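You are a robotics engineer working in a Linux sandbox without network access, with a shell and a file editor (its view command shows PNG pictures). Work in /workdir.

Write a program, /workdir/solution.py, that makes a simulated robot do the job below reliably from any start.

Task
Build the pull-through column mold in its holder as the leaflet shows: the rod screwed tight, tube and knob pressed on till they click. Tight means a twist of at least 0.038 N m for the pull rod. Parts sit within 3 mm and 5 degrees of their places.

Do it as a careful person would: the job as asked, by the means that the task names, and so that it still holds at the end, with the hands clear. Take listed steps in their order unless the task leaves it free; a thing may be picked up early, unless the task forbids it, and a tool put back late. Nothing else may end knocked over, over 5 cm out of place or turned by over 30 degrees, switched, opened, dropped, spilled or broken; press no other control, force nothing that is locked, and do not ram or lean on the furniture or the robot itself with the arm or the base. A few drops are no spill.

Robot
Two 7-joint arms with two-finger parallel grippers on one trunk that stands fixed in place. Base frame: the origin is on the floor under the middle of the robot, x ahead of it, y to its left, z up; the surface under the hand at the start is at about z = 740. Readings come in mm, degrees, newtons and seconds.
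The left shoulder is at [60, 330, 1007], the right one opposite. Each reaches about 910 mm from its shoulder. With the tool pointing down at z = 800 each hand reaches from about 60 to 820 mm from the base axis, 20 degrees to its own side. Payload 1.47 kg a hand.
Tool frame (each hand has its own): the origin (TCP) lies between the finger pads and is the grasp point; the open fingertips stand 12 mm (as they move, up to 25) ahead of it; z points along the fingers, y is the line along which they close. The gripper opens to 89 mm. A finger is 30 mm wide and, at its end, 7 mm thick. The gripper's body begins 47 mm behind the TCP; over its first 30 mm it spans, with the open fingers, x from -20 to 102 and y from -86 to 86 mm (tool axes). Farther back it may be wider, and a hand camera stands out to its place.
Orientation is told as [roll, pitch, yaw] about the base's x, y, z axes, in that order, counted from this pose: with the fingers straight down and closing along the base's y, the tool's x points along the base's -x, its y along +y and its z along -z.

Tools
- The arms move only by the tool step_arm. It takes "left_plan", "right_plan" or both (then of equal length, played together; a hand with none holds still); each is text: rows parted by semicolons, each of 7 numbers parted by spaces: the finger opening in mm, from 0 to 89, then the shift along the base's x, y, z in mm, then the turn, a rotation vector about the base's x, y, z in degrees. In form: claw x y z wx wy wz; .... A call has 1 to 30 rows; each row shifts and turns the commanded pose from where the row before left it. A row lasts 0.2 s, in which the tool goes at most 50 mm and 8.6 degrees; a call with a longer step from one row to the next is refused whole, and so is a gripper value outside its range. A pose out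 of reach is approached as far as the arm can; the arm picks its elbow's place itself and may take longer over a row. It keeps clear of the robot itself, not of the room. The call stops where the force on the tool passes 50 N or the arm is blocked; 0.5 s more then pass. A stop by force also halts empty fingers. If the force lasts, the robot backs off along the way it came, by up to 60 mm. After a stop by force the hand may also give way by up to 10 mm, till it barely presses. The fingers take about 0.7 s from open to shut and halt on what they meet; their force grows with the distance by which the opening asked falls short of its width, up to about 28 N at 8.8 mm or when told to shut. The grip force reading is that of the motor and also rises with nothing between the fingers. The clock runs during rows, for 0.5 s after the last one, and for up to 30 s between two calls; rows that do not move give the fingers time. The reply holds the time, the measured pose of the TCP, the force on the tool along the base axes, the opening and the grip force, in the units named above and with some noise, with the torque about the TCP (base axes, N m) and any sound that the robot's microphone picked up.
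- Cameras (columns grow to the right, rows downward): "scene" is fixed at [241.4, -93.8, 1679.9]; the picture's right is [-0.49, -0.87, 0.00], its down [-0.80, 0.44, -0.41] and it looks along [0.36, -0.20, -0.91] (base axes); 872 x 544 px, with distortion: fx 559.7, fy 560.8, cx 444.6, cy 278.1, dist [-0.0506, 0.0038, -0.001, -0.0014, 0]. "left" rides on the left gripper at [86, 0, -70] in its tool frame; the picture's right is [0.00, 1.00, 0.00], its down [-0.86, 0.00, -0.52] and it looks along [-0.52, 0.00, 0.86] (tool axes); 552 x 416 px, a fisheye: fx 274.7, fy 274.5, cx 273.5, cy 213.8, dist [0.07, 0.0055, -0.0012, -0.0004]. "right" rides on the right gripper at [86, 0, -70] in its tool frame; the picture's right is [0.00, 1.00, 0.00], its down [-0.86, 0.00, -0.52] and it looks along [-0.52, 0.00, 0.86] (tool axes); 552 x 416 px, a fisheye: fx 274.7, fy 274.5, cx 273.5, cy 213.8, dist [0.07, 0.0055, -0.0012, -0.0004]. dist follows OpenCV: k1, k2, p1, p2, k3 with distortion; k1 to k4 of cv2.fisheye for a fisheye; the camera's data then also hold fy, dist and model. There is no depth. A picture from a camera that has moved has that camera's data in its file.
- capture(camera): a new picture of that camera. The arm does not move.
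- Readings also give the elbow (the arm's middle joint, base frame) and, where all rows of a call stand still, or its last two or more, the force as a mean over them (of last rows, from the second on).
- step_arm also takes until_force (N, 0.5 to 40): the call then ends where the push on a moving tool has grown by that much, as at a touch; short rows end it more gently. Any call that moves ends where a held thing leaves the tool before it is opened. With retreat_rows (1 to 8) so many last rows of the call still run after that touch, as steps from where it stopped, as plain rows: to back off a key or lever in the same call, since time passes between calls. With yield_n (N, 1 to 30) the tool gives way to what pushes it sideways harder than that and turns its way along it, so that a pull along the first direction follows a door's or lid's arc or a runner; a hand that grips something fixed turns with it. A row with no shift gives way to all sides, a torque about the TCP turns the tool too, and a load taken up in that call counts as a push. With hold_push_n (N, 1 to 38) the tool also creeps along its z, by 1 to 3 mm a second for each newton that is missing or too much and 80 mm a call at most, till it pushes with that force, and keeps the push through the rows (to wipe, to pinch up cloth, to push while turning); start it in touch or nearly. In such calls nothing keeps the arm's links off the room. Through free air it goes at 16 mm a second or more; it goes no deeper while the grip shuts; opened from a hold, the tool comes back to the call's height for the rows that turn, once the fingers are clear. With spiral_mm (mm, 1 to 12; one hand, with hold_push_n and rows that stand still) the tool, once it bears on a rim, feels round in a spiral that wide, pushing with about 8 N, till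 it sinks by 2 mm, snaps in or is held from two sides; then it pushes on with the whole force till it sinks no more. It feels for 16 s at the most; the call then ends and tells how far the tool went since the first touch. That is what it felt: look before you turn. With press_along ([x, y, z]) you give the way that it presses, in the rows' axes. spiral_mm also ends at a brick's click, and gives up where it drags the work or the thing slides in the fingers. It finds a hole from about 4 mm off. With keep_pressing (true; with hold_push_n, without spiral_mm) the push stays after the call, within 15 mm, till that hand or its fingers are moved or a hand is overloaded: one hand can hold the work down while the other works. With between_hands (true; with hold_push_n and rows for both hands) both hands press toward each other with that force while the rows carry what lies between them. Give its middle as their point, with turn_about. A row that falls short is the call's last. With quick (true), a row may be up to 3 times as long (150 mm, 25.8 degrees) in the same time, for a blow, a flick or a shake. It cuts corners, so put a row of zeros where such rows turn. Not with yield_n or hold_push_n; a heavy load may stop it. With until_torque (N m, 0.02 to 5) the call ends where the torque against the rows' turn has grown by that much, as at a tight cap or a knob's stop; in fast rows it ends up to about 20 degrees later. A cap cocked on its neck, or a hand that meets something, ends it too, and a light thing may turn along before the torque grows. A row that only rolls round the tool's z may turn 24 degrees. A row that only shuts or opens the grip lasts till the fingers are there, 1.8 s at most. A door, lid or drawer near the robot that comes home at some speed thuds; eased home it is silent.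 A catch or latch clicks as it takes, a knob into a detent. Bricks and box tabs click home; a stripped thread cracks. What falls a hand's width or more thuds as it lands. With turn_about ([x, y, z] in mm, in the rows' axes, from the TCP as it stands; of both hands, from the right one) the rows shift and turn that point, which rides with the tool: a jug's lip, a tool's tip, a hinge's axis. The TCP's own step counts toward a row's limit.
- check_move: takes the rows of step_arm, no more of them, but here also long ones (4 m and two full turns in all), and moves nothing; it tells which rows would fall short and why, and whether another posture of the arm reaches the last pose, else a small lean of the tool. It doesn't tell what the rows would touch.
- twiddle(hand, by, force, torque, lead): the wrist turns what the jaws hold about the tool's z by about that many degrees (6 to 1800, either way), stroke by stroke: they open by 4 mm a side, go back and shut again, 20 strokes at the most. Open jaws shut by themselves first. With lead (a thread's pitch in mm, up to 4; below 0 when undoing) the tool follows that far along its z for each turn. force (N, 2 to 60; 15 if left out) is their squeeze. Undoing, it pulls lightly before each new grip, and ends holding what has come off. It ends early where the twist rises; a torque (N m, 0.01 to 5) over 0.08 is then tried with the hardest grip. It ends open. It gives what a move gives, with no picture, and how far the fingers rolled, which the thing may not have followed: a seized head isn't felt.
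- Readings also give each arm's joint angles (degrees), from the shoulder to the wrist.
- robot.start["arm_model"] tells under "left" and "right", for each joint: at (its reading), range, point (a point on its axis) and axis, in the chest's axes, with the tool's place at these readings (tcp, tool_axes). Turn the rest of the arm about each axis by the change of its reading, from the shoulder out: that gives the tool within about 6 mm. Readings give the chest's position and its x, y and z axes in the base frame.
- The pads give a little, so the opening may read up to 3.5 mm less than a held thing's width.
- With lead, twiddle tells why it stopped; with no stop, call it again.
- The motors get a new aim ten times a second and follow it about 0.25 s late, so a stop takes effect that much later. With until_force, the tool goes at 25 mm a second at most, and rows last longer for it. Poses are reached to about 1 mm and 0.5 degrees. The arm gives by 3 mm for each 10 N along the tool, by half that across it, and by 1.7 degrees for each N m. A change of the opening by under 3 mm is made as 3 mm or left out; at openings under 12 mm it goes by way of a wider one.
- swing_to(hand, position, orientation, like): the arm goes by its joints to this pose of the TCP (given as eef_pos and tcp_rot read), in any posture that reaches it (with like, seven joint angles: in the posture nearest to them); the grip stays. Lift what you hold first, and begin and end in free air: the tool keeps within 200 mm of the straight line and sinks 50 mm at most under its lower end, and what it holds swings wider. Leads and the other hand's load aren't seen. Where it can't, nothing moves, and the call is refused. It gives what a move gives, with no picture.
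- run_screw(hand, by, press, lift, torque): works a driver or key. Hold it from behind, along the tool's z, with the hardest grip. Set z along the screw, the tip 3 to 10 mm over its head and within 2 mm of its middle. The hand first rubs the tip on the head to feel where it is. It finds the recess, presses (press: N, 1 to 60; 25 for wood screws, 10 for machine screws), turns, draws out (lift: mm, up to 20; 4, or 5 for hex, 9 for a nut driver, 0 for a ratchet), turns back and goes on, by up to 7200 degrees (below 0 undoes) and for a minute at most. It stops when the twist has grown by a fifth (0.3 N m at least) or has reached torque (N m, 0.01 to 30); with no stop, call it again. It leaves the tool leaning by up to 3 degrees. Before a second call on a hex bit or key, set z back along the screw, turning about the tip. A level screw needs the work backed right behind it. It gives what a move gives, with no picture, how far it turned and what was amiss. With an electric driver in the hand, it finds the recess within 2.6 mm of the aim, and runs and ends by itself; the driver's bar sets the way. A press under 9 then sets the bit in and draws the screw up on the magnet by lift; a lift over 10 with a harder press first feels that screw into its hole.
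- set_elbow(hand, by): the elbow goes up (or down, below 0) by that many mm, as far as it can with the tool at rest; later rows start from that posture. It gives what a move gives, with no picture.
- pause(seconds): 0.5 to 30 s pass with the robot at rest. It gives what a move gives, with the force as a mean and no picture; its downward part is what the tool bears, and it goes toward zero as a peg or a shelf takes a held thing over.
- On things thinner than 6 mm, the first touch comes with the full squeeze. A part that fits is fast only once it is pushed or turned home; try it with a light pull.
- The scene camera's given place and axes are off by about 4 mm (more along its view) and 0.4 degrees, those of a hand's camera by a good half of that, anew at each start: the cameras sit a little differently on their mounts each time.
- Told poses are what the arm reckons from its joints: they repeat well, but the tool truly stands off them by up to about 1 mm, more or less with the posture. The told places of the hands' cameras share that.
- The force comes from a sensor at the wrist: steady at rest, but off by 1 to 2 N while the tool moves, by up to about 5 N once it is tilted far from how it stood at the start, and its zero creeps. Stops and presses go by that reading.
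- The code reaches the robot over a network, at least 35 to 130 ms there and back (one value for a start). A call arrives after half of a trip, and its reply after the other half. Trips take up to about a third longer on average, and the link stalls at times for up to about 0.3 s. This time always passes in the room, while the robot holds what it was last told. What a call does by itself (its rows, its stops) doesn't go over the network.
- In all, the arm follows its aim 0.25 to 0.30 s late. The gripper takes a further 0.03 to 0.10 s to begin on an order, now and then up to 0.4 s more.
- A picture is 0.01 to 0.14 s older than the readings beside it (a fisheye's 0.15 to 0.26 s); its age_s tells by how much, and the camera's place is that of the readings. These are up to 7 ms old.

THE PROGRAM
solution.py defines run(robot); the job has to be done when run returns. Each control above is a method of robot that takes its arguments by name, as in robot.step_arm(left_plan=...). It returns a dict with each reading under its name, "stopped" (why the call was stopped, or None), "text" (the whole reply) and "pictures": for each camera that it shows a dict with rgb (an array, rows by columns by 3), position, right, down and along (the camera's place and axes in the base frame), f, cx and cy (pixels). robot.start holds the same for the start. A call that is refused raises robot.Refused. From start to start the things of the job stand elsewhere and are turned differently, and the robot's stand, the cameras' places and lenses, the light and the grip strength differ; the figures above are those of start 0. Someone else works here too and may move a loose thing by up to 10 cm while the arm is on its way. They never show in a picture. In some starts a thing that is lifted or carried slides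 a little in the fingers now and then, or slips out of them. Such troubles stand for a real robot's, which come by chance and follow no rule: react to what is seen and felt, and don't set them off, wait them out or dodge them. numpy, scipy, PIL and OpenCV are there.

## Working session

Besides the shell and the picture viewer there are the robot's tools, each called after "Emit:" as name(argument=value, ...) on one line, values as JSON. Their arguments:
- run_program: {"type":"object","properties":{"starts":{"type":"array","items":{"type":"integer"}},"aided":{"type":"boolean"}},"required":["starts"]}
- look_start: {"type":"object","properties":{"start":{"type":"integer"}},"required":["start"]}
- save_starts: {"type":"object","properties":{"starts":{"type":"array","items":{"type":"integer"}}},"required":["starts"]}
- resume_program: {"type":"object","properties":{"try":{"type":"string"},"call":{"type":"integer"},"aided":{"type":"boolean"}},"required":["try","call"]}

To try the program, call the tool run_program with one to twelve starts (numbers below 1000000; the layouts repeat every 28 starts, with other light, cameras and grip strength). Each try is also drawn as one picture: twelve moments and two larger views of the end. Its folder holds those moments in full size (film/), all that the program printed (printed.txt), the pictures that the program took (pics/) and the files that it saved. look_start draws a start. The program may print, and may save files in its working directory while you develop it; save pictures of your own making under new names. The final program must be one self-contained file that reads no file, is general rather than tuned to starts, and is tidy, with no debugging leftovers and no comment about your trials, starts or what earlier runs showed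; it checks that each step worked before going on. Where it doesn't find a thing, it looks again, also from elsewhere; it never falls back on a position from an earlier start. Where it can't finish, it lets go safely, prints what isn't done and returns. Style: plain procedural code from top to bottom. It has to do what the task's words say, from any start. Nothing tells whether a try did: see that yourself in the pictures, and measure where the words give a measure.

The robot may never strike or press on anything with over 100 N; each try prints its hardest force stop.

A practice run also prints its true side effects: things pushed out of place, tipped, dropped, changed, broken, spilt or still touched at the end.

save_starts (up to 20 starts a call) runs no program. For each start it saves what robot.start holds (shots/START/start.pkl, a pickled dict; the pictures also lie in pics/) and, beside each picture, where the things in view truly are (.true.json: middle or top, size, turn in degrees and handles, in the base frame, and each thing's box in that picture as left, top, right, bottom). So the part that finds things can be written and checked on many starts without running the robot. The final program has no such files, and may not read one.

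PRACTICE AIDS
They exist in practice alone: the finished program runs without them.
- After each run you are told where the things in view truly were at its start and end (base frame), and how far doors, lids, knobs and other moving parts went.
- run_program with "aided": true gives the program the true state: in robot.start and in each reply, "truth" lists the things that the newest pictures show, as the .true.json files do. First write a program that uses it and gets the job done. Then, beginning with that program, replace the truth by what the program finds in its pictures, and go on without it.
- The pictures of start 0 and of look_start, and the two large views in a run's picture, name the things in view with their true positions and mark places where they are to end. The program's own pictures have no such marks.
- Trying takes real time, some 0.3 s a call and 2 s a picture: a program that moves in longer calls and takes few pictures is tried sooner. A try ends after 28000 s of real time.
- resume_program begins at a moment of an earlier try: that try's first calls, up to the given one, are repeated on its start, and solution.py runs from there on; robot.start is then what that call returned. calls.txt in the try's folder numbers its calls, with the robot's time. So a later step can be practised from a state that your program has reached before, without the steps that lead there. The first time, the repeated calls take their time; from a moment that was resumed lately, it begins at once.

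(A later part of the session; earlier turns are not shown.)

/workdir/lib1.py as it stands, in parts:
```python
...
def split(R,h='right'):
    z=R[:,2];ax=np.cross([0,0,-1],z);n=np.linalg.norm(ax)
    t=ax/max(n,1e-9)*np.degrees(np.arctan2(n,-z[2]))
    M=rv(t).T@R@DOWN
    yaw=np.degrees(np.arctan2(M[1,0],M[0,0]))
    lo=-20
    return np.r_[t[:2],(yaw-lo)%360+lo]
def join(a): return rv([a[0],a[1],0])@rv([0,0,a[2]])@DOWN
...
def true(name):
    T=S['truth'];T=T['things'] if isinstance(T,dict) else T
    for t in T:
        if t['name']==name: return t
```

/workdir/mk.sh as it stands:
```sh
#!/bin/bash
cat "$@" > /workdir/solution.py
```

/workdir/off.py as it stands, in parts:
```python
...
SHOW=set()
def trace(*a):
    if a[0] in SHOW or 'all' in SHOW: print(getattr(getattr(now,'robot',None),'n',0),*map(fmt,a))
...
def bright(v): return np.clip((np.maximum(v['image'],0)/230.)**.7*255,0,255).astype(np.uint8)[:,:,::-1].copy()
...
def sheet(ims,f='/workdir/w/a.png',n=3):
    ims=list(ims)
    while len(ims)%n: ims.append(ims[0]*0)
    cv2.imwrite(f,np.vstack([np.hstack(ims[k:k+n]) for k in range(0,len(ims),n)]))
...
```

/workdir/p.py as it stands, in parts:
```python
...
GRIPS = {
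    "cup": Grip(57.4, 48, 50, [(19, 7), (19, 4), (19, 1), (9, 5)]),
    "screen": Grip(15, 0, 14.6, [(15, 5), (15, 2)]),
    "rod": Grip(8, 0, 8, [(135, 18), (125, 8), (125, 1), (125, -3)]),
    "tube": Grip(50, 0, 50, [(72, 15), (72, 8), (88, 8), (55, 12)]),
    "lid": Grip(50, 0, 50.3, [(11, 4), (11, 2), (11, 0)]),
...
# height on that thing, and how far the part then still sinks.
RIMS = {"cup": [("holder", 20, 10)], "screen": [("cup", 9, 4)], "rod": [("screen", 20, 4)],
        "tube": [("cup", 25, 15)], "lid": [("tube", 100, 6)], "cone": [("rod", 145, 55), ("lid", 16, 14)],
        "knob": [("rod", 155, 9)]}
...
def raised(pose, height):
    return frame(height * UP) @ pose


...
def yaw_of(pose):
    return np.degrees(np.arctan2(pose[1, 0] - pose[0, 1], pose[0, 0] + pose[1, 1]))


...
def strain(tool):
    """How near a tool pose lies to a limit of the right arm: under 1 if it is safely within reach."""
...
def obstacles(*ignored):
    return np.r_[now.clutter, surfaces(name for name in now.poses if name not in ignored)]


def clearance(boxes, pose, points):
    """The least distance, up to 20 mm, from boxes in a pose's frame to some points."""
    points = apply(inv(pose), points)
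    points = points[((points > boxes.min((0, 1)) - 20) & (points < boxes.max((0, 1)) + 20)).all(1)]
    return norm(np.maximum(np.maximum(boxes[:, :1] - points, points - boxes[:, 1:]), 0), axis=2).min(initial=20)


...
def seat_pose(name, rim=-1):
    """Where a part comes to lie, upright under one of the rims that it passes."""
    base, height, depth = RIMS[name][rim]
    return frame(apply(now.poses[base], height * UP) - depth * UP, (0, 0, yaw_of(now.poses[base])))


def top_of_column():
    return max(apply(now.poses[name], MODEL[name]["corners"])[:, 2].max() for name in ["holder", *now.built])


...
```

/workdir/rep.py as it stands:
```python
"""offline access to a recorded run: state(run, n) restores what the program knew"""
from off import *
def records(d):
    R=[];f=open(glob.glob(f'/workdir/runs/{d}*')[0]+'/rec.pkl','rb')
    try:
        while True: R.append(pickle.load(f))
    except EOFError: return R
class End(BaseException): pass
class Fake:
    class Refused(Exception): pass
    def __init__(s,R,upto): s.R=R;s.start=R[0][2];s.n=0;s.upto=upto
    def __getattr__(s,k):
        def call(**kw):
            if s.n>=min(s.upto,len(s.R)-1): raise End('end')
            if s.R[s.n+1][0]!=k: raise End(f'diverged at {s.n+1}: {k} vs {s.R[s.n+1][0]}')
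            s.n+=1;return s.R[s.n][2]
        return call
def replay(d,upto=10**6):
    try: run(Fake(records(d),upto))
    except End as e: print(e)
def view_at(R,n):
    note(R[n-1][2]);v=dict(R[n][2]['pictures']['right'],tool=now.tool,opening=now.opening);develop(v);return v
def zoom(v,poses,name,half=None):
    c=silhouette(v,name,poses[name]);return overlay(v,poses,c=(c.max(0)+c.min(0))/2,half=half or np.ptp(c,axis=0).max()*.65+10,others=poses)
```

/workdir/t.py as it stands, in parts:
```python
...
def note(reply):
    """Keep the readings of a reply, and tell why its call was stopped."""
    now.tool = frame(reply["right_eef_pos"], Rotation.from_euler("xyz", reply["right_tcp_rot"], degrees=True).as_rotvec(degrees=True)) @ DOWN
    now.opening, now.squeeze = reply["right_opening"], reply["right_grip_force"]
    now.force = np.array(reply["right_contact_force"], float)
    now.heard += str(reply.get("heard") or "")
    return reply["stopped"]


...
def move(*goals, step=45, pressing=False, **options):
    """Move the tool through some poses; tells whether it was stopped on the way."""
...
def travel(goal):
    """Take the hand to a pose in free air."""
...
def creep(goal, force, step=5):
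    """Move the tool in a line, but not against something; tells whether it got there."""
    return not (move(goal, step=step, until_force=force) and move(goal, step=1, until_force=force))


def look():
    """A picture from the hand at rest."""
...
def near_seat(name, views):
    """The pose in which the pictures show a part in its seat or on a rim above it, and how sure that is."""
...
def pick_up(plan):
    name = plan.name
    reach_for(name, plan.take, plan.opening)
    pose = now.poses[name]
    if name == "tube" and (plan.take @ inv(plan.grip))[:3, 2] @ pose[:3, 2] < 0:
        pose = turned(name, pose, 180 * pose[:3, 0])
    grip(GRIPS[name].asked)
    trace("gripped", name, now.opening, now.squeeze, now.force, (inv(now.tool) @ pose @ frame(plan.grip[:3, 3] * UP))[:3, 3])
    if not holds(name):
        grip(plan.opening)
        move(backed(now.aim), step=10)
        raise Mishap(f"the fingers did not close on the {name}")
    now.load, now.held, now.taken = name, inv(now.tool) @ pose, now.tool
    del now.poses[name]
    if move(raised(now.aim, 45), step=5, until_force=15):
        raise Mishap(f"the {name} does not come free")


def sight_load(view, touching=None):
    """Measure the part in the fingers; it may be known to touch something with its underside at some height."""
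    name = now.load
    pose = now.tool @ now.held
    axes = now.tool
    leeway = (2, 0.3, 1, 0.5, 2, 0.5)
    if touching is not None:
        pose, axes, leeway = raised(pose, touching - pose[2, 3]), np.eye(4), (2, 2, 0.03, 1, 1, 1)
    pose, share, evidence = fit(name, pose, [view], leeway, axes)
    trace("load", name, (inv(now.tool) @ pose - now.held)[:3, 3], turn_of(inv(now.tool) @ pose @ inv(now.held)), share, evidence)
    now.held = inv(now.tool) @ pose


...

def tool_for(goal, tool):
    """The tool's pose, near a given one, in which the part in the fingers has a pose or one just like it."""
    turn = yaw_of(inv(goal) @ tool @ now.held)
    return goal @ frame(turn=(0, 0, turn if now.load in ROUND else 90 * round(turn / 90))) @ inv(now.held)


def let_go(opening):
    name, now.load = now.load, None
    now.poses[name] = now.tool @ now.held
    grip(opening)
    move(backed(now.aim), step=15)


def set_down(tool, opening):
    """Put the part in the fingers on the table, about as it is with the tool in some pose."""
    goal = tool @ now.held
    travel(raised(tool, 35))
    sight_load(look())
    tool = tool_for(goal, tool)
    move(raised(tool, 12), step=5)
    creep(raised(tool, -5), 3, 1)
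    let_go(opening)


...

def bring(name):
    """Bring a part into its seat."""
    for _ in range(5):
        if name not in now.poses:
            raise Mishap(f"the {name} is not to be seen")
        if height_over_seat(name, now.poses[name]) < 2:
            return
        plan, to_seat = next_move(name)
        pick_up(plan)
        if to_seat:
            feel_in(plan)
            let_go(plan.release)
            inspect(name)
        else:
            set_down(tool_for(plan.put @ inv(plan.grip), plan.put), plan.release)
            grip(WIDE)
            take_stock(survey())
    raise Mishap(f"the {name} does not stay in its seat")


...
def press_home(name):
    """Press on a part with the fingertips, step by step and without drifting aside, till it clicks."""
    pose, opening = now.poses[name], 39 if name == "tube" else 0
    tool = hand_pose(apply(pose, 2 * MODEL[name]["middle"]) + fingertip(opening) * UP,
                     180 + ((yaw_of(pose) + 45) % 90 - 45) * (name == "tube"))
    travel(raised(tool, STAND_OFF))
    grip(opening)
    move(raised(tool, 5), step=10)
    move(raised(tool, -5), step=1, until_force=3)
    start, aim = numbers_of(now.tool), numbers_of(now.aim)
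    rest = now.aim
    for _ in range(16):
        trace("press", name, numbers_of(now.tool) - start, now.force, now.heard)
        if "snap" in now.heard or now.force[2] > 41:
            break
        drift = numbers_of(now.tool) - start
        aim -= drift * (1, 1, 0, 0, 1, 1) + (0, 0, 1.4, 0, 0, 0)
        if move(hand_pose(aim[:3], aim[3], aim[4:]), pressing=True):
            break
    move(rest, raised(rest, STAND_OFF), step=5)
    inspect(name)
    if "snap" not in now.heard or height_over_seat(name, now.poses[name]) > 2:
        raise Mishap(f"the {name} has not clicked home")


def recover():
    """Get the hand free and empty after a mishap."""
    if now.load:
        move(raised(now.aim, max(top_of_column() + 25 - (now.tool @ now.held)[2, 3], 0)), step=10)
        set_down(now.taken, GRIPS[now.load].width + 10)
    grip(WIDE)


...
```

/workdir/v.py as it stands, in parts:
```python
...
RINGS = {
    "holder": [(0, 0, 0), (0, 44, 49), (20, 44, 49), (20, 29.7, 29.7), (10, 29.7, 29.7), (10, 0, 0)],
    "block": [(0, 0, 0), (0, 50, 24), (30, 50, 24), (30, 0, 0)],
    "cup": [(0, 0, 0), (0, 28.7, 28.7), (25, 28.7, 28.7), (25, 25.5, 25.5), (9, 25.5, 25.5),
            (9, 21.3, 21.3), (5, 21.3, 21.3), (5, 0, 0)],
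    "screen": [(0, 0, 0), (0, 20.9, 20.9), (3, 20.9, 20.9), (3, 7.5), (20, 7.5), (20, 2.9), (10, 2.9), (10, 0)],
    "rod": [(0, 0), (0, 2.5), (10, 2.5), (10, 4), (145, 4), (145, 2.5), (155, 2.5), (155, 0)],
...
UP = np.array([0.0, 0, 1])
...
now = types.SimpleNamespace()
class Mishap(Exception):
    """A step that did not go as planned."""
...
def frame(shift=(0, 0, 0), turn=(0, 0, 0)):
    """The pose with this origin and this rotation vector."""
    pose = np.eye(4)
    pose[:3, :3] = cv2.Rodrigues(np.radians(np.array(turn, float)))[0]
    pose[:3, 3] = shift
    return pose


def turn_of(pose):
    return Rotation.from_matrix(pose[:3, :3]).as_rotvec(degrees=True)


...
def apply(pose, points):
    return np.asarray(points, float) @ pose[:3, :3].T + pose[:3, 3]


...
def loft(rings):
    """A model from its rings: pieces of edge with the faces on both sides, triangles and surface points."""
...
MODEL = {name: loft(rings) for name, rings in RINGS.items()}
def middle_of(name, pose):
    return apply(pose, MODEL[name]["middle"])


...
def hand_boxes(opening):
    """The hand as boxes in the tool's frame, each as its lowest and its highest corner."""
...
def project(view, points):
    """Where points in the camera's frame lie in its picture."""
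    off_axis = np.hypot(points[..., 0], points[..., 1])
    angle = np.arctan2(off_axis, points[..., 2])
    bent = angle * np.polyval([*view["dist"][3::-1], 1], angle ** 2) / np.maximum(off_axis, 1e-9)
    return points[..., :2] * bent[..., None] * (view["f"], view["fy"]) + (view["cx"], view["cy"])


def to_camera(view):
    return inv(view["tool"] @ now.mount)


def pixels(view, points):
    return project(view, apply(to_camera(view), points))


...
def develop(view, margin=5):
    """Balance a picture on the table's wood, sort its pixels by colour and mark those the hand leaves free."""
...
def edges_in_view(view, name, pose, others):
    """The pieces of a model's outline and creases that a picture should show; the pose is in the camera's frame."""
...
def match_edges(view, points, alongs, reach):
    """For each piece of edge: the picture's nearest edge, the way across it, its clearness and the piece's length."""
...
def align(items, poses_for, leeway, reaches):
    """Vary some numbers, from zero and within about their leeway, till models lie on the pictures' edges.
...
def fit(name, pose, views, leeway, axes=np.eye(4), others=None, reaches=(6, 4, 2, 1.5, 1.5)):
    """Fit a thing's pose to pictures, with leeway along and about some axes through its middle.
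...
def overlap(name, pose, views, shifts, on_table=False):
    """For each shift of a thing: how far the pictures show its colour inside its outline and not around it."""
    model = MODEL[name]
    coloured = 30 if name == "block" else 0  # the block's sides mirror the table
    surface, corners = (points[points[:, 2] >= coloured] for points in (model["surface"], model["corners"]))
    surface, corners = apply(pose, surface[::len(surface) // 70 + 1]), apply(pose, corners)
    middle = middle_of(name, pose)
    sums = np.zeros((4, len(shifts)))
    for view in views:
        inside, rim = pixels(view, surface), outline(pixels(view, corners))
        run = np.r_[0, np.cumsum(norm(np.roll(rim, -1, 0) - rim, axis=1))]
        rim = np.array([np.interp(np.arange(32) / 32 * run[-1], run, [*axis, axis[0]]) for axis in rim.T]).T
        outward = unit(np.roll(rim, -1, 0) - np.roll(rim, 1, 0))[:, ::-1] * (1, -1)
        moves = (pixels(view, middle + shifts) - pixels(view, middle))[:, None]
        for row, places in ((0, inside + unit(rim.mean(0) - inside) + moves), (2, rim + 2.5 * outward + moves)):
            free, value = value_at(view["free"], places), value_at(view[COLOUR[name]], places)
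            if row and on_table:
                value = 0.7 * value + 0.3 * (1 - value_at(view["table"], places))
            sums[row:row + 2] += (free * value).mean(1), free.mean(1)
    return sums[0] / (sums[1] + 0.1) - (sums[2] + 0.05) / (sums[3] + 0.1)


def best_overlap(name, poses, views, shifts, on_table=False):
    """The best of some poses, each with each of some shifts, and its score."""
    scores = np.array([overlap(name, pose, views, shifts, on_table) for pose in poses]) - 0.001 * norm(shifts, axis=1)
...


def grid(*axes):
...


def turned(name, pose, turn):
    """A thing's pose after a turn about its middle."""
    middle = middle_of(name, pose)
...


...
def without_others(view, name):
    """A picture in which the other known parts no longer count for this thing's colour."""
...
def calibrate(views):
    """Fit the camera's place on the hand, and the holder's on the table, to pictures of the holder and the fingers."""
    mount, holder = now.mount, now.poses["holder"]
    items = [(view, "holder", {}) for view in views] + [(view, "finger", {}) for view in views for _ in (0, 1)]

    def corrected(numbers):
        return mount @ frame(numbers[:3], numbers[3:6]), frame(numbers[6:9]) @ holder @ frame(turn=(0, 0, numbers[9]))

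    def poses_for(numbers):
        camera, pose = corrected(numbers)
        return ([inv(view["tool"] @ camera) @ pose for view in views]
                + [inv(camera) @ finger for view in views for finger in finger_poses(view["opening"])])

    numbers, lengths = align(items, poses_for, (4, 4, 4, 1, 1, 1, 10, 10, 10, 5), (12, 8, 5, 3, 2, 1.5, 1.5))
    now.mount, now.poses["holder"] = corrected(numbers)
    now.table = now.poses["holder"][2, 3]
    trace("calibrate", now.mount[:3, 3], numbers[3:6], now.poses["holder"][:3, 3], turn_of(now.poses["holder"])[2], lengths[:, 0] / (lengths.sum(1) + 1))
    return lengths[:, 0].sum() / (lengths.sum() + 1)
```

View /workdir/w/a.png

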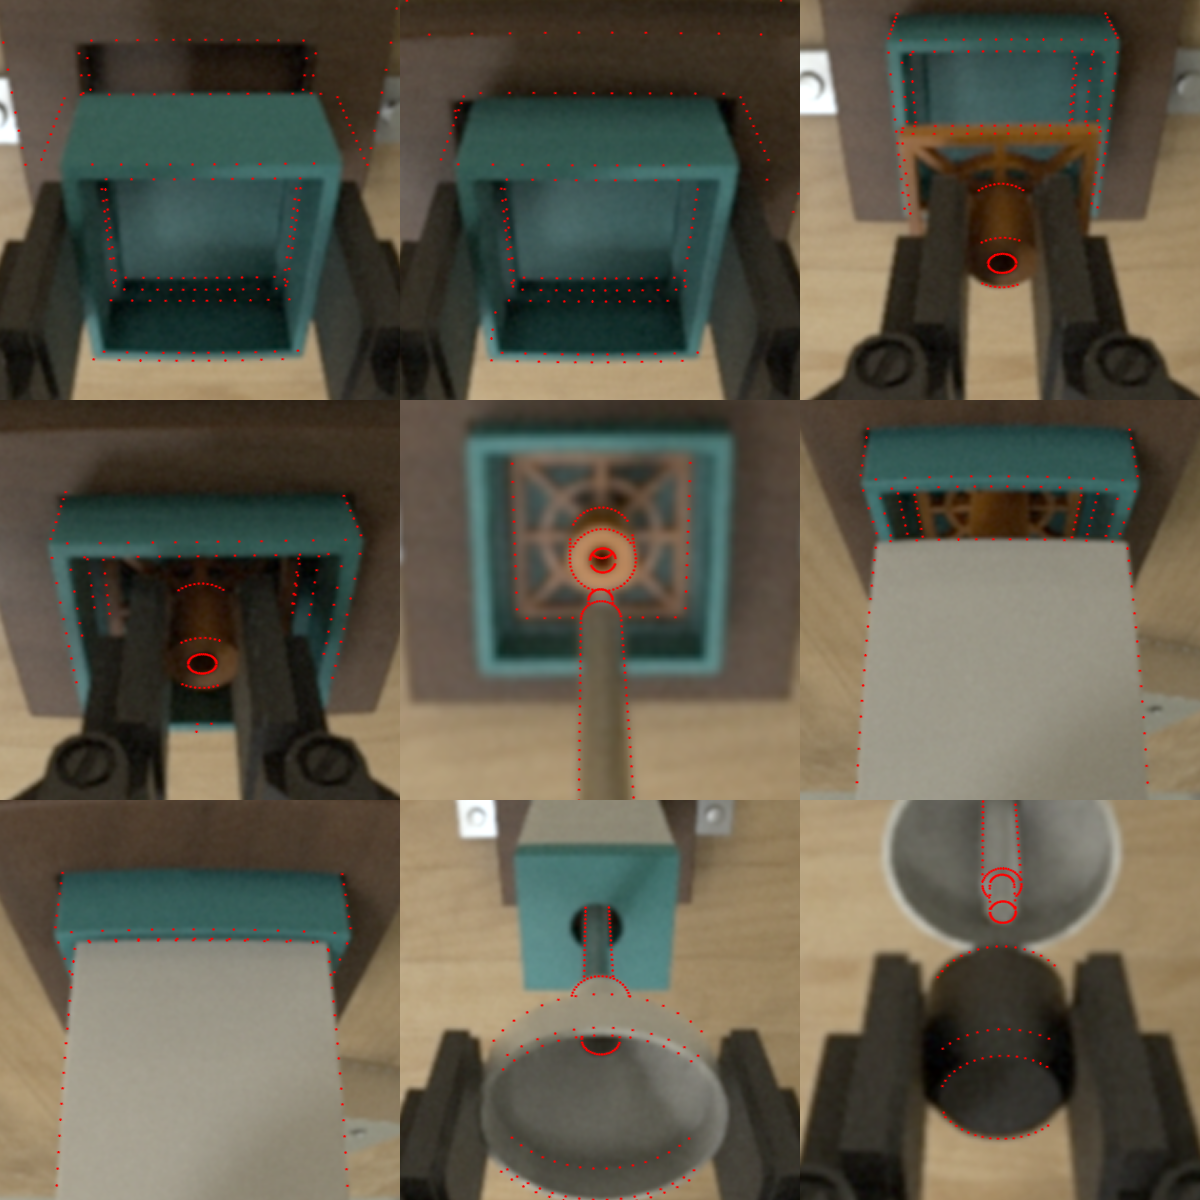

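```bash
cd /workdir; python - <<'E'
s=open('t.py').read()
a=s.index("def sight_load");b=s.index("def tool_for")
s=s[:a]+'''def squeezed(pose):
    """The pose of the part in the fingers, with the narrowing that the grip gives a soft one."""
    narrow = np.diag([1, GRIPS[now.load].held / GRIPS[now.load].width if now.load == "cup" else 1, 1, 1])
    return now.tool @ narrow @ inv(now.tool) @ pose


def sight_load(view):
    """Measure the part in the fingers, in which it may have slid."""
    name = now.load
    start = squeezed(now.tool @ now.held)
    pose, share, _ = fit(name, start, [view], (0.5, 0.2, 0.3, 0.15, 0.15, 0.15), now.tool)
    if share < 0.7:
        poses = [turned(name, start, pitch * now.tool[:3, 1]) for pitch in range(-30, 31, 5)]
        shifts = grid(range(-12, 13, 2), [0], range(-12, 13, 2)) @ now.tool[:3, :3].T
        for guess in (start, best_overlap(name, poses, [without_others(view, name)], shifts)[0]):
            slid, slid_share, _ = fit(name, guess, [view], (3, 0.3, 3, 0.5, 5, 0.5), now.tool, reaches=(9, 6, 4, 2, 1.5, 1.5))
            trace("slid?", share, slid_share, (inv(now.tool) @ slid @ inv(start) @ now.tool @ now.held - now.held)[:3, 3], turn_of(inv(now.tool) @ slid @ inv(start) @ now.tool))
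            if slid_share > share + 0.1:
                pose, share = slid, slid_share
    held = inv(now.tool) @ pose @ inv(start) @ now.tool @ now.held
    trace("load", name, (held - now.held)[:3, 3], turn_of(held @ inv(now.held)), share)
    now.held = held


def sight_rim(view, rim, touching):
    """Measure the part in the fingers and the rim that it has to pass in one picture, so that their errors cancel."""
    name, (base, height, _) = now.load, RIMS[now.load][rim]
    load, below = now.tool @ now.held, now.poses[base]
    pivot = frame(middle_of(name, load) - now.tool[:3, 3]) @ now.tool
    centre = apply(below, height * UP)

    def moved(numbers):
        shift = pivot @ frame(numbers[:3], numbers[3:6]) @ inv(pivot)
        rise = (shift @ load)[2, 3] - centre[2] if touching else numbers[8]
        return shift, frame(centre + (*numbers[6:8], rise), numbers[9:]) @ frame(-centre) @ below

    def poses_for(numbers):
        shift, pose = moved(numbers)
        return to_camera(view) @ np.array([shift @ squeezed(load), pose])

    others = {other: pose for other, pose in now.poses.items() if other != base}
    items = [(view, name, now.poses), (view, base, {**others, name: squeezed(load)})]
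    numbers, lengths = align(items, poses_for, (0.2, 0.1, 0.3, 0.05, 0.05, 0.05, 0.15, 0.15, 0.1, 0.03, 0.03, 0.2), (5, 3, 2, 1.5, 1.5))
    trace("rim", base, touching, numbers, (moved(numbers)[1] - below)[2, 3], lengths[:, 0] / (lengths.sum(1) + 1))
    if lengths[1, 0] > 0.4 * lengths[1].sum():
        shift, now.poses[base] = moved(numbers)
        now.held = inv(now.tool) @ shift @ load


'''+s[b:]
a=s.index("def set_down");b=s.index("def bring")
s=s[:a]+'''def set_down(goal, tool, opening):
    """Put the part in the fingers on the table in some pose, with the tool about in another."""
    travel(raised(tool_for(goal, tool), 35))
    sight_load(look())
    tool = tool_for(goal, tool)
    move(raised(tool, 12), step=5)
    creep(raised(tool, -5), 3, 1)
    let_go(opening)


def feel_in(plan):
    """Bring the part in the fingers over its seat and try it there, lightly, round and round, till it goes in."""
    name = plan.name
    depths = np.array([depth for _, _, depth in RIMS[name]])
    travel(raised(tool_for(seat_pose(name), plan.put), top_of_column() + 25 - seat_pose(name)[2, 3]))
    touched, tries, seen_at = False, np.zeros(len(depths), int), np.inf
    while tries.sum() < 50:
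        fresh = abs(now.tool[2, 3] - seen_at) > 1 or tries.sum() % 4 == 0
        if fresh:
            view, seen_at = look(), now.tool[2, 3]
            sight_load(view)
        height = (now.tool @ now.held - seat_pose(name))[2, 3]
        if touched and height < min(depths[-1] / 2, 2.5):
            trace("seated", name, height, tries, now.force)
            return
        rim = np.count_nonzero(depths[:-1] > height + 3)
        if fresh:
            sight_rim(view, rim, touched and abs(height - depths[rim]) < 2.5)
        off = inv(seat_pose(name, rim)) @ now.tool @ now.held
        trace("feel", name, touched, height, off[:2, 3], off[:2, 2] * 57.3, (yaw_of(off) + 45) % 90 - 45, now.force)
        tries[rim] += touched
        offset = 0.2 * np.sqrt(tries[rim]) * np.array([np.cos(2.4 * tries[rim]), np.sin(2.4 * tries[rim]), 0])
        tool = tool_for(frame(offset) @ seat_pose(name, rim), now.tool)
        if min(clearance(hand_boxes(now.opening), tool, obstacles()), 50 * (1.1 - strain(tool))) < 0.1:
            raise Mishap(f"the {name} has slid too far in the fingers")
        move(*[raised(now.aim, 2)] * touched, raised(tool, height + 2 * touched))
        if height > depths[rim] + 45:
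            touched = not creep(raised(tool, depths[rim] + 15), 3)
        else:
            if height > depths[rim] + 6:
                move(raised(tool, depths[rim] + 4), step=3, until_force=3)
            move(raised(tool, -4), step=1, until_force=3)
            touched = True
    raise Mishap(f"the {name} does not go into its seat")


'''+s[b:]
s=s.replace("set_down(tool_for(plan.put @ inv(plan.grip), plan.put), plan.release)","set_down(plan.put @ inv(plan.grip), plan.put, plan.release)")
s=s.replace("set_down(now.taken, GRIPS[now.load].width + 10)","set_down(*now.taken, GRIPS[now.load].width + 10)")
s=s.replace("now.taken = name, inv(now.tool) @ pose, now.tool","now.taken = name, inv(now.tool) @ pose, (pose, now.tool)")
s=s.replace("for _ in range(16):","for _ in range(30):").replace("(0, 0, 1.4, 0, 0, 0)","(0, 0, 2, 0, 0, 0)").replace("aim -= drift * (1, 1, 0, 0, 1, 1)","aim -= drift * (0.7, 0.7, 0, 0, 0.7, 0.7)")
s=s.replace("""    for view in views:
        develop(view)
    return views
""","""    for view in views:
        develop(view)
    now.poses["holder"] = fit("holder", now.poses["holder"], views[-3:], (2, 2, 2, 0.001, 0.001, 1))[0]
    now.table = now.poses["holder"][2, 3]
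    trace("holder", now.poses["holder"][:3, 3], yaw_of(now.poses["holder"]))
    return views
""")
open('t.py','w').write(s)
s=open('v.py').read()
s=s.replace("""    now.table = now.poses["holder"][2, 3]\n    trace("calibrate\"""","""    trace("calibrate\"""")
open('v.py','w').write(s)
E
cat > h8.py <<'E'
from rep import *
import off
R=records('019');SHOW.update(['holder','load','slid?','rim'])
replay('019',34)
# re-evaluate the recorded looks with the new code
def redo(name,n_loc,n_grip,looks,n_insp):
    v=view_at(R,n_loc);now.poses[name]=fit(name,now.poses[name],[v],(3,3,.3,.5,.5,3))[0]
    note(R[n_grip][2]);pose=now.poses.pop(name)
    if name=='tube' and (inv(now.tool)@pose)[0,2]>0: pose=turned(name,pose,180*pose[:3,0])
    now.load=name;now.held=inv(now.tool)@pose
    for n,t in looks:
        now.robot.n=n;v=view_at(R,n);sight_load(v);sight_rim(v,0,t);o=inv(seat_pose(name,0))@now.tool@now.held;print('   ->',o[:3,3],o[:2,2]*57.3)
    now.load=None;now.poses[name]=near_seat(name,[view_at(R,n_insp-3),view_at(R,n_insp)])[0];now.built.append(name)
redo('cup',34,38,[(42,0),(47,1),(51,0)],60)
redo('screen',63,67,[(71,0),(75,0),(80,1),(84,0)],93)
redo('rod',96,100,[(104,0),(109,0)],136)
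redo('tube',139,143,[(147,0),(152,0),(157,1),(161,1),(165,1),(169,1),(201,0)],229)
E
python h8.py | cut -c1-160
```

```text
31 holder [638.41 -278.23 739.06] 0.14
end
42 slid? 0.64 0.65 [-0.52 -0.15 0.11] [-0.03 -0.31 0.16]
42 slid? 0.64 0.56 [-1.75 -0.18 1.62] [-0.05 -3.91 0.24]
42 load cup [-0.28 -0.14 -0.03] [-0.01 -0.07 0.04] 0.64
42 rim holder 0 [-0.02 -0.02 0.01 -0.00 -0.01 0.00 -0.07 0.08 0.03 0.00 -0.00 0.07] 0.03 [0.65 0.60]
   -> [-0.44 -0.2  33.73] [ 0.06 -0.31]
47 slid? 0.63 0.63 [-0.32 -0.03 0.10] [-0.12 -0.30 0.17]
47 slid? 0.63 0.63 [-0.29 -0.03 0.07] [-0.12 -0.29 0.16]
47 load cup [-0.13 -0.04 -0.03] [-0.03 -0.06 0.04] 0.63
47 rim holder 1 [0.03 -0.01 -0.05 -0.00 -0.01 0.01 -0.07 0.02 0.00 -0.00 -0.00 -0.04] -2.39 [0.63 0.14]
   -> [0.44 0.05 7.56] [ 0.12 -0.28]
51 slid? 0.62 0.61 [-0.27 0.05 0.20] [-0.08 -0.31 0.21]
51 slid? 0.62 0.56 [-0.84 -0.04 1.31] [-0.06 -3.62 0.09]
51 load cup [0.02 0.03 -0.02] [-0.04 -0.06 0.04] 0.62
51 rim holder 0 [0.00 0.01 -0.01 -0.00 -0.01 0.00 0.08 0.04 -0.05 0.00 0.00 0.07] -0.05 [0.62 0.60]
   -> [-0.92  1.37 -0.76] [ 0.18 -0.24]
71 slid? 0.58 0.70 [0.80 -0.27 -1.23] [0.19 3.17 -0.17]
71 slid? 0.70 0.22 [-3.70 0.00 -12.93] [-0.00 32.37 0.00]
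71 load screen [0.80 -0.27 -1.23] [0.19 3.17 -0.17] 0.70
71 rim cup 0 [-0.00 -0.02 -0.01 0.00 0.00 -0.00 -0.01 0.05 0.03 -0.00 -0.00 0.07] 0.03 [0.69 0.74]
   -> [ 0.49  0.92 46.63] [-3.04 -0.28]
75 slid? 0.65 0.77 [2.01 -0.16 -1.39] [0.14 3.24 -0.05]
75 slid? 0.77 0.21 [8.43 0.04 13.18] [-0.02 -12.18 -0.01]
75 load screen [2.01 -0.16 -1.39] [0.14 3.24 -0.05] 0.77
75 rim cup 0 [0.00 -0.01 -0.00 0.00 0.00 -0.00 -0.14 0.01 0.09 0.00 -0.00 0.00] 0.09 [0.77 0.80]
   -> [ 3.21  0.88 20.6 ] [-5.68 -0.23]
80 slid? 0.37 0.52 [-0.62 0.04 -0.58] [-0.01 -5.38 -0.01]
80 slid? 0.52 0.06 [15.36 -0.01 11.07] [-0.01 19.75 0.00]
80 load screen [-0.62 0.04 -0.58] [-0.01 -5.38 -0.01] 0.52
80 rim cup 1 [-0.13 0.01 0.49 0.00 0.00 0.00 0.19 0.02 0.00 0.00 0.00 0.05] 0.88 [0.49 0.76]
   -> [1.33 0.64 4.  ] [ 1.19 -0.12]
84 slid? 0.57 0.58 [-0.16 -0.00 -0.46] [0.09 -0.88 -0.01]
84 slid? 0.57 0.09 [10.24 0.00 7.20] [0.00 24.62 -0.00]
84 load screen [-0.21 -0.01 -0.11] [0.01 -0.00 -0.00] 0.57
84 rim cup 0 [-0.00 -0.00 -0.03 0.00 -0.00 -0.00 0.13 -0.03 -0.08 -0.00 0.00 0.04] -0.08 [0.57 0.69]
   -> [ 1.21 -0.42  0.95] [ 0.09 -0.13]
104 load rod [-0.09 -0.45 -0.00] [0.07 -0.01 -0.00] 0.72
104 rim screen 0 [-0.01 -0.09 -0.00 0.01 -0.00 -0.00 0.04 0.04 -0.01 0.00 -0.00 -0.00] -0.01 [0.85 0.90]
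   -> [ 1.12  0.35 29.43] [-0.34 -0.  ]
109 load rod [-0.03 -0.22 0.00] [0.02 0.00 -0.00] 0.87
109 rim screen 0 [-0.00 -0.04 0.00 0.00 0.00 -0.00 -0.03 -0.03 0.01 -0.00 0.00 -0.01] 0.01 [0.88 0.86]
   -> [ 1.   -0.06 -0.4 ] [0.36 0.17]
147 load tube [0.13 0.07 0.31] [-0.05 -0.02 0.04] 0.94
147 rim cup 0 [-0.01 -0.00 0.05 -0.01 -0.00 0.00 0.00 0.00 0.00 0.00 0.00 0.00] 0.00 [0.94 0.00]
   -> [  0.43  -0.72 184.99] [ 0.05 -0.23]
152 load tube [0.13 0.07 -0.00] [-0.03 0.01 0.01] 0.95
152 rim cup 0 [0.00 0.00 -0.00 -0.00 0.00 0.00 0.18 -0.05 -0.02 -0.00 -0.00 -0.07] -0.02 [0.95 0.65]
   -> [ 0.23  0.06 28.1 ] [ 0.02 -0.34]
157 load tube [0.06 0.00 -0.02] [-0.02 0.01 0.01] 0.95
157 rim cup 1 [-0.18 -0.01 -0.12 -0.00 -0.00 -0.00 0.01 -0.22 0.00 0.00 -0.00 -0.02] -0.96 [0.95 0.71]
   -> [ 0.37 -0.32 15.  ] [-0.07  0.25]
161 load tube [-0.29 -0.05 0.25] [-0.01 0.00 -0.01] 0.93
161 rim cup 1 [-0.04 -0.01 -0.02 -0.00 0.00 -0.00 -0.11 -0.12 0.00 0.00 -0.00 0.04] 0.08 [0.94 0.64]
   -> [-0.44 -0.83 15.  ] [-0.07  0.35]
165 load tube [0.22 0.05 -0.01] [-0.01 0.02 -0.01] 0.95
165 rim cup 1 [0.05 0.01 0.04 -0.00 0.00 -0.00 0.05 0.16 0.00 -0.00 -0.00 -0.02] 0.24 [0.95 0.74]
   -> [-0.06  0.05 15.  ] [0.21 0.72]
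169 load tube [0.20 0.01 -0.11] [-0.00 0.02 -0.00] 0.96
169 rim cup 1 [-0.08 -0.00 -0.02 -0.00 0.00 -0.00 -0.01 -0.13 0.00 0.00 0.00 0.03] -0.66 [0.94 0.49]
   -> [ 0.23 -0.74 15.  ] [-0.14  1.01]
201 load tube [0.09 0.03 0.03] [0.01 0.01 0.00] 0.93
201 rim cup 0 [0.01 0.00 0.00 0.00 0.00 -0.00 0.04 0.02 -0.01 -0.00 0.00 -0.03] -0.01 [0.93 0.63]
   -> [ 0.44 -0.79  1.27] [-0.42  0.6 ]
```

```bash
cd /workdir; cat >> rep.py <<'E'
def detail(v,name,pose,c,half,others={},size=600):
    z=size/2/half;M=np.array([[z,0,size/2-z*c[0]],[0,z,size/2-z*c[1]]]);im=cv2.warpAffine(bright(v),M,(size,size),flags=cv2.INTER_CUBIC)
    P=to_camera(v)@pose;pt,al=edges_in_view(v,name,P,{k:w for k,w in others.items() if k!=name})
    if len(pt):
        f,ac,cl,ln=match_edges(v,apply(P,pt),al@P[:3,:3].T,1.5)
        for u,g,a,k in zip(project(v,apply(P,pt)),f,ac,cl):
            cv2.circle(im,tuple(np.round((M[:,:2]@u+M[:,2])*16).astype(int)),20,(0,255,0) if k>.5 and abs((u-g)@a)<.9 else (0,0,255) if k>.5 else (255,0,0),-1,cv2.LINE_AA,4)
    return im
E
cat > h9.py <<'E'
from rep import *
R=records('019');replay('019',34);ims=[]
print([ (n,R[n][2]['right_eef_pos'][2]) for n in (45,46,49,50,78,79,82,83)])
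def redo(name,n_loc,n_grip,looks,half,up):
    v=view_at(R,n_loc);now.poses[name]=fit(name,now.poses[name],[v],(3,3,.3,.5,.5,3))[0]
    ims.append(detail(v,name,now.poses[name],pixels(v,middle_of(name,now.poses[name])),half*.65,size=520))
    note(R[n_grip][2]);pose=now.poses.pop(name);now.load=name;now.held=inv(now.tool)@pose
    for n in looks:
        v=view_at(R,n);P=fit(name,squeezed(now.tool@now.held),[v],(0.5, 0.2, 0.3, 0.15, 0.15, 0.15),now.tool)[0]
        ims.append(detail(v,name,P,pixels(v,apply(P,(0,0,up))),half,now.poses,size=520))
redo('cup',34,38,[42,47],90,12);redo('screen',63,67,[71,75],65,4)
sheet(ims)
E
python h9.py | cut -c1-260
```

```text
end
[(45, 791.9), (46, 792.1), (49, 783.7), (50, 783.7), (78, 790.4), (79, 790.5), (82, 787.2), (83, 787.2)]
```

View /workdir/w/a.png

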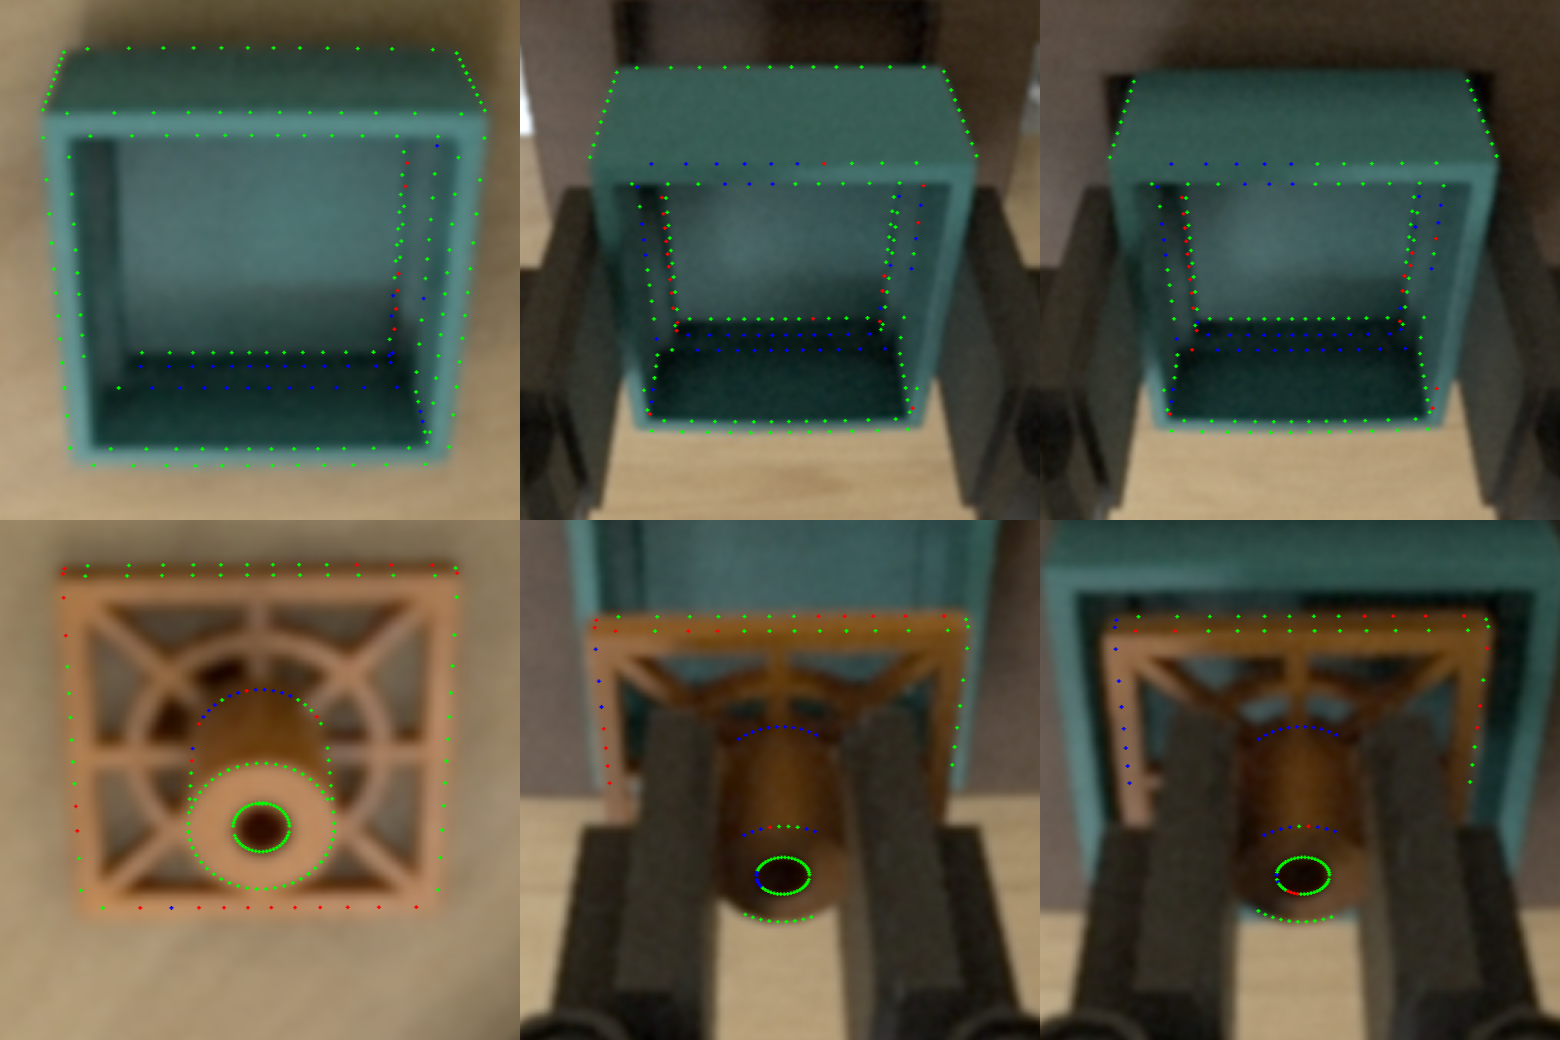

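```bash
cd /workdir; cat > dims.py <<'E'
"""refine model dimensions on recorded close views"""
from rep import *
import off
def score(name,cases):
    tot=0
    for V,pose,lee,axes,others,mount in cases:
        now.mount=mount
        P=fit(name,pose,V,lee,axes,others,reaches=(3,2,1.5,1.5))[0];g=b=0
        for v in V:
            C=to_camera(v)@P;pt,al=edges_in_view(v,name,C,{k:w for k,w in others.items() if k!=name})
            if len(pt):
                f,ac,cl,ln=match_edges(v,apply(C,pt),al@C[:3,:3].T,2);m=((project(v,apply(C,pt))-f)*ac).sum(1)
                g+=(cl*ln*np.exp(-(m/.7)**2)).sum();b+=ln.sum()
        tot+=g/(b+1)
    return tot/len(cases)
def refine(name,cases,params):
    """params: (value, 'r' or 'z'): all equal entries move together"""
    for rnd in range(2):
        for k,(val,kind) in enumerate(params):
            base=list(RINGS[name]);res=[]
            ds=(-.9,-.6,-.3,0,.3,.6,.9) if rnd==0 else (-.3,-.15,0,.15,.3)
            def mk(d): return [tuple(round(x+d,2) if x==val and (i==0)==(kind=='z') else x for i,x in enumerate(r)) for r in base]
            for d in ds:
                MODEL[name]=loft(mk(d));res.append(score(name,cases))
            d=ds[int(np.argmax(res))];RINGS[name]=mk(d);MODEL[name]=loft(RINGS[name]);params[k]=(round(val+d,2),kind)
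            if rnd: print(name,kind,params[k][0],np.array(res).round(3))
    print(name,RINGS[name])
E
cat > h10.py <<'E'
from dims import *
R=records('019');replay('019',34)
import json
T=json.load(open(glob.glob('shots/0/pics/*scene*.true.json')[0]));T=T['things'] if isinstance(T,dict) else T
print([(t['name'],t['size']) for t in T[:9]])
L=(1,1,1,.2,.2,1);I=np.eye(4)
H=now.poses['holder'];cs=[([view_at(R,n)],H,L,I,{},now.mount) for n in (25,28,31,57,60)]
refine('holder',cs[:3],[(29.7,'r'),(44,'r'),(49,'r'),(20,'z'),(10,'z')])
cup=fit('cup',now.poses['cup'],[view_at(R,34)],(3,3,.3,.5,.5,3))[0];scr=fit('screen',now.poses['screen'],[view_at(R,63)],(3,3,.3,.5,.5,3))[0]
c2=near_seat('cup',[view_at(R,57),view_at(R,60)])[0]
refine('cup',[([view_at(R,34)],cup,L,I,{},now.mount),([view_at(R,57),view_at(R,60)],c2,L,I,{'holder':H},now.mount)],[(28.7,'r'),(25.5,'r'),(21.3,'r'),(9,'z'),(5,'z')])
now.poses['cup']=c2;s2=near_seat('screen',[view_at(R,90),view_at(R,93)])[0]
note(R[67][2]);held=inv(now.tool)@scr
cs=[([view_at(R,63)],scr,L,I,{},now.mount),([view_at(R,90),view_at(R,93)],s2,L,I,{'cup':c2},now.mount)]
for n in (71,75): v=view_at(R,n);cs.append(([v],now.tool@held,L,I,{'cup':c2},now.mount))
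refine('screen',cs,[(20.9,'r'),(7.5,'r'),(2.9,'r'),(3,'z')])
E
python h10.py | cut -c1-260
```

```text
end
[('foot cup', [58.0, 58.0, 25.0]), ('pattern screen', [42.0, 42.0, 20.0]), ('guide lid', [50.0, 50.0, 16.0]), ('pouring cone', [52.0, 52.0, 44.0]), ('pull rod', [8.0, 8.0, 155.0]), ('square tube', [50.0, 50.0, 100.0]), ('pull knob', [24.0, 24.0, 22.0]), ('dripTraceback (most recent call last):
  File "/workdir/h10.py", line 7, in <module>
    H=now.poses['holder'];cs=[([view_at(R,n)],H,L,I,{},now.mount) for n in (25,28,31,57,60)]
                                ~~~~~~~^^^^^
  File "/workdir/rep.py", line 22, in view_at
    note(R[n-1][2]);v=dict(R[n][2]['pictures']['right'],tool=now.tool,opening=now.opening);develop(v);return v
    ~~~~^^^^^^^^^^^
  File "t.py", line 7, in note
    now.tool = frame(reply["right_eef_pos"], Rotation.from_euler("xyz", reply["right_tcp_rot"], degrees=True).as_rotvec(degrees=True)) @ DOWN
                     ~~~~~^^^^^^^^^^^^^^^^^
KeyError: 'right_eef_pos'
```

```bash
cd /workdir; python - <<'E'
s=open('h10.py').read()
s=s.replace("H=now.poses","C=[n for n,r in enumerate(R) if r[0]=='capture'];print(C[:22])\nH=now.poses").replace("(25,28,31,57,60)","C[6:9]").replace("view_at(R,57)","view_at(R,C[13])").replace("view_at(R,90)","view_at(R,C[20])")
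open('h10.py','w').write(s)
E
python h10.py | cut -c1-260
```

```text
end
[('foot cup', [58.0, 58.0, 25.0]), ('pattern screen', [42.0, 42.0, 20.0]), ('guide lid', [50.0, 50.0, 16.0]), ('pouring cone', [52.0, 52.0, 44.0]), ('pull rod', [8.0, 8.0, 155.0]), ('square tube', [50.0, 50.0, 100.0]), ('pull knob', [24.0, 24.0, 22.0]), ('drip
[6, 9, 12, 15, 18, 21, 24, 27, 31, 34, 42, 47, 51, 57, 60, 63, 71, 75, 80, 84, 90, 93]
holder r 29.7 [0.65 0.67 0.68 0.68 0.66]
holder r 44.6 [0.68 0.68 0.68 0.68 0.67]
holder r 49.15 [0.68 0.68 0.68 0.67 0.66]
holder z 20.9 [0.68 0.68 0.68 0.68 0.68]
holder z 9.1 [0.68 0.68 0.68 0.68 0.68]
holder [(0, 0, 0), (0, 44.6, 49.15), (20.9, 44.6, 49.15), (20.9, 29.7, 29.7), (9.1, 29.7, 29.7), (9.1, 0, 0)]
cup r 28.7 [0.63 0.68 0.7  0.7  0.66]
cup r 25.5 [0.63 0.68 0.7  0.69 0.65]
cup r 21.3 [0.68 0.7  0.7  0.7  0.69]
cup z 8.85 [0.7 0.7 0.7 0.7 0.7]
cup z 5.15 [0.69 0.7  0.7  0.7  0.7 ]
cup [(0, 0, 0), (0, 28.7, 28.7), (25, 28.7, 28.7), (25, 25.5, 25.5), (8.85, 25.5, 25.5), (8.85, 21.3, 21.3), (5.15, 21.3, 21.3), (5.15, 0, 0)]
screen r 21.05 [0.69 0.7  0.69 0.67 0.65]
screen r 7.5 [0.68 0.69 0.7  0.69 0.67]
screen r 2.9 [0.68 0.69 0.7  0.7  0.69]
screen z 3.9 [0.69 0.7  0.7  0.7  0.68]
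screen [(0, 0, 0), (0, 21.05, 21.05), (3.9, 21.05, 21.05), (3.9, 7.5), (20, 7.5), (20, 2.9), (10, 2.9), (10, 0)]
```

```bash
cd /workdir; python - <<'E'
s=open('v.py').read()
s=s.replace("(0, 20.9, 20.9), (3, 20.9, 20.9), (3, 7.5)","(0, 21.1, 21.1), (3.8, 21.1, 21.1), (3.8, 7.5)")
open('v.py','w').write(s)
s=open('p.py').read()
s=s.replace('[("holder", 20, 10)]','[("holder", 18.5, 9)]').replace('[("cup", 9, 4)]','[("cup", 9, 3.6)]')
open('p.py','w').write(s)
s=open('t.py').read()
s=s.replace("if share < 0.7:","if share < 0.6:").replace("slid_share > share + 0.1:","slid_share > share + 0.15:")
s=s.replace("        if height > depths[rim] + 45:","        if height > depths[rim] + 55:")
open('t.py','w').write(s)
E
cat > summ.py <<'E'
import sys,glob,re
for d in sorted(glob.glob(f'/workdir/runs/{sys.argv[1]}*'),key=lambda d:int(d.split('start')[1])):
    L=[l.rstrip().split(' ',2) for l in open(d+'/log.txt')];out=[]
    for l in L:
        n,k=l[:2];r=l[2] if len(l)>2 else ''
        if k=='seated': out.append(r.split()[0]+':'+re.findall(r'\[(.*?)\]',r)[0].replace('.00','').replace(' ','+'))
        elif k=='MISHAP': out.append(f'<<{n} {r}>>')
        elif k=='STOP' and 'twist at' not in r: out.append(f'<{n} STOP {r[:90]}>')
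        elif k=='HEARD': out.append('*'+r)
        elif k=='bump': out.append(f'<{n} bump {r}>')
        elif k=='load':
            v=[list(map(float,x.split())) for x in re.findall(r'\[(.*?)\]',r)]
            if max(map(abs,v[0]))>1.5 or max(map(abs,v[1]))>1.5 or float(r.split()[-1])<.4: out.append(f'<{n} load {r}>')
    print(d.split('_')[-1],L[-1][0],' '.join(out))
E
./mk.sh v.py p.py t.py dev.py
```

```text
(no output)
```

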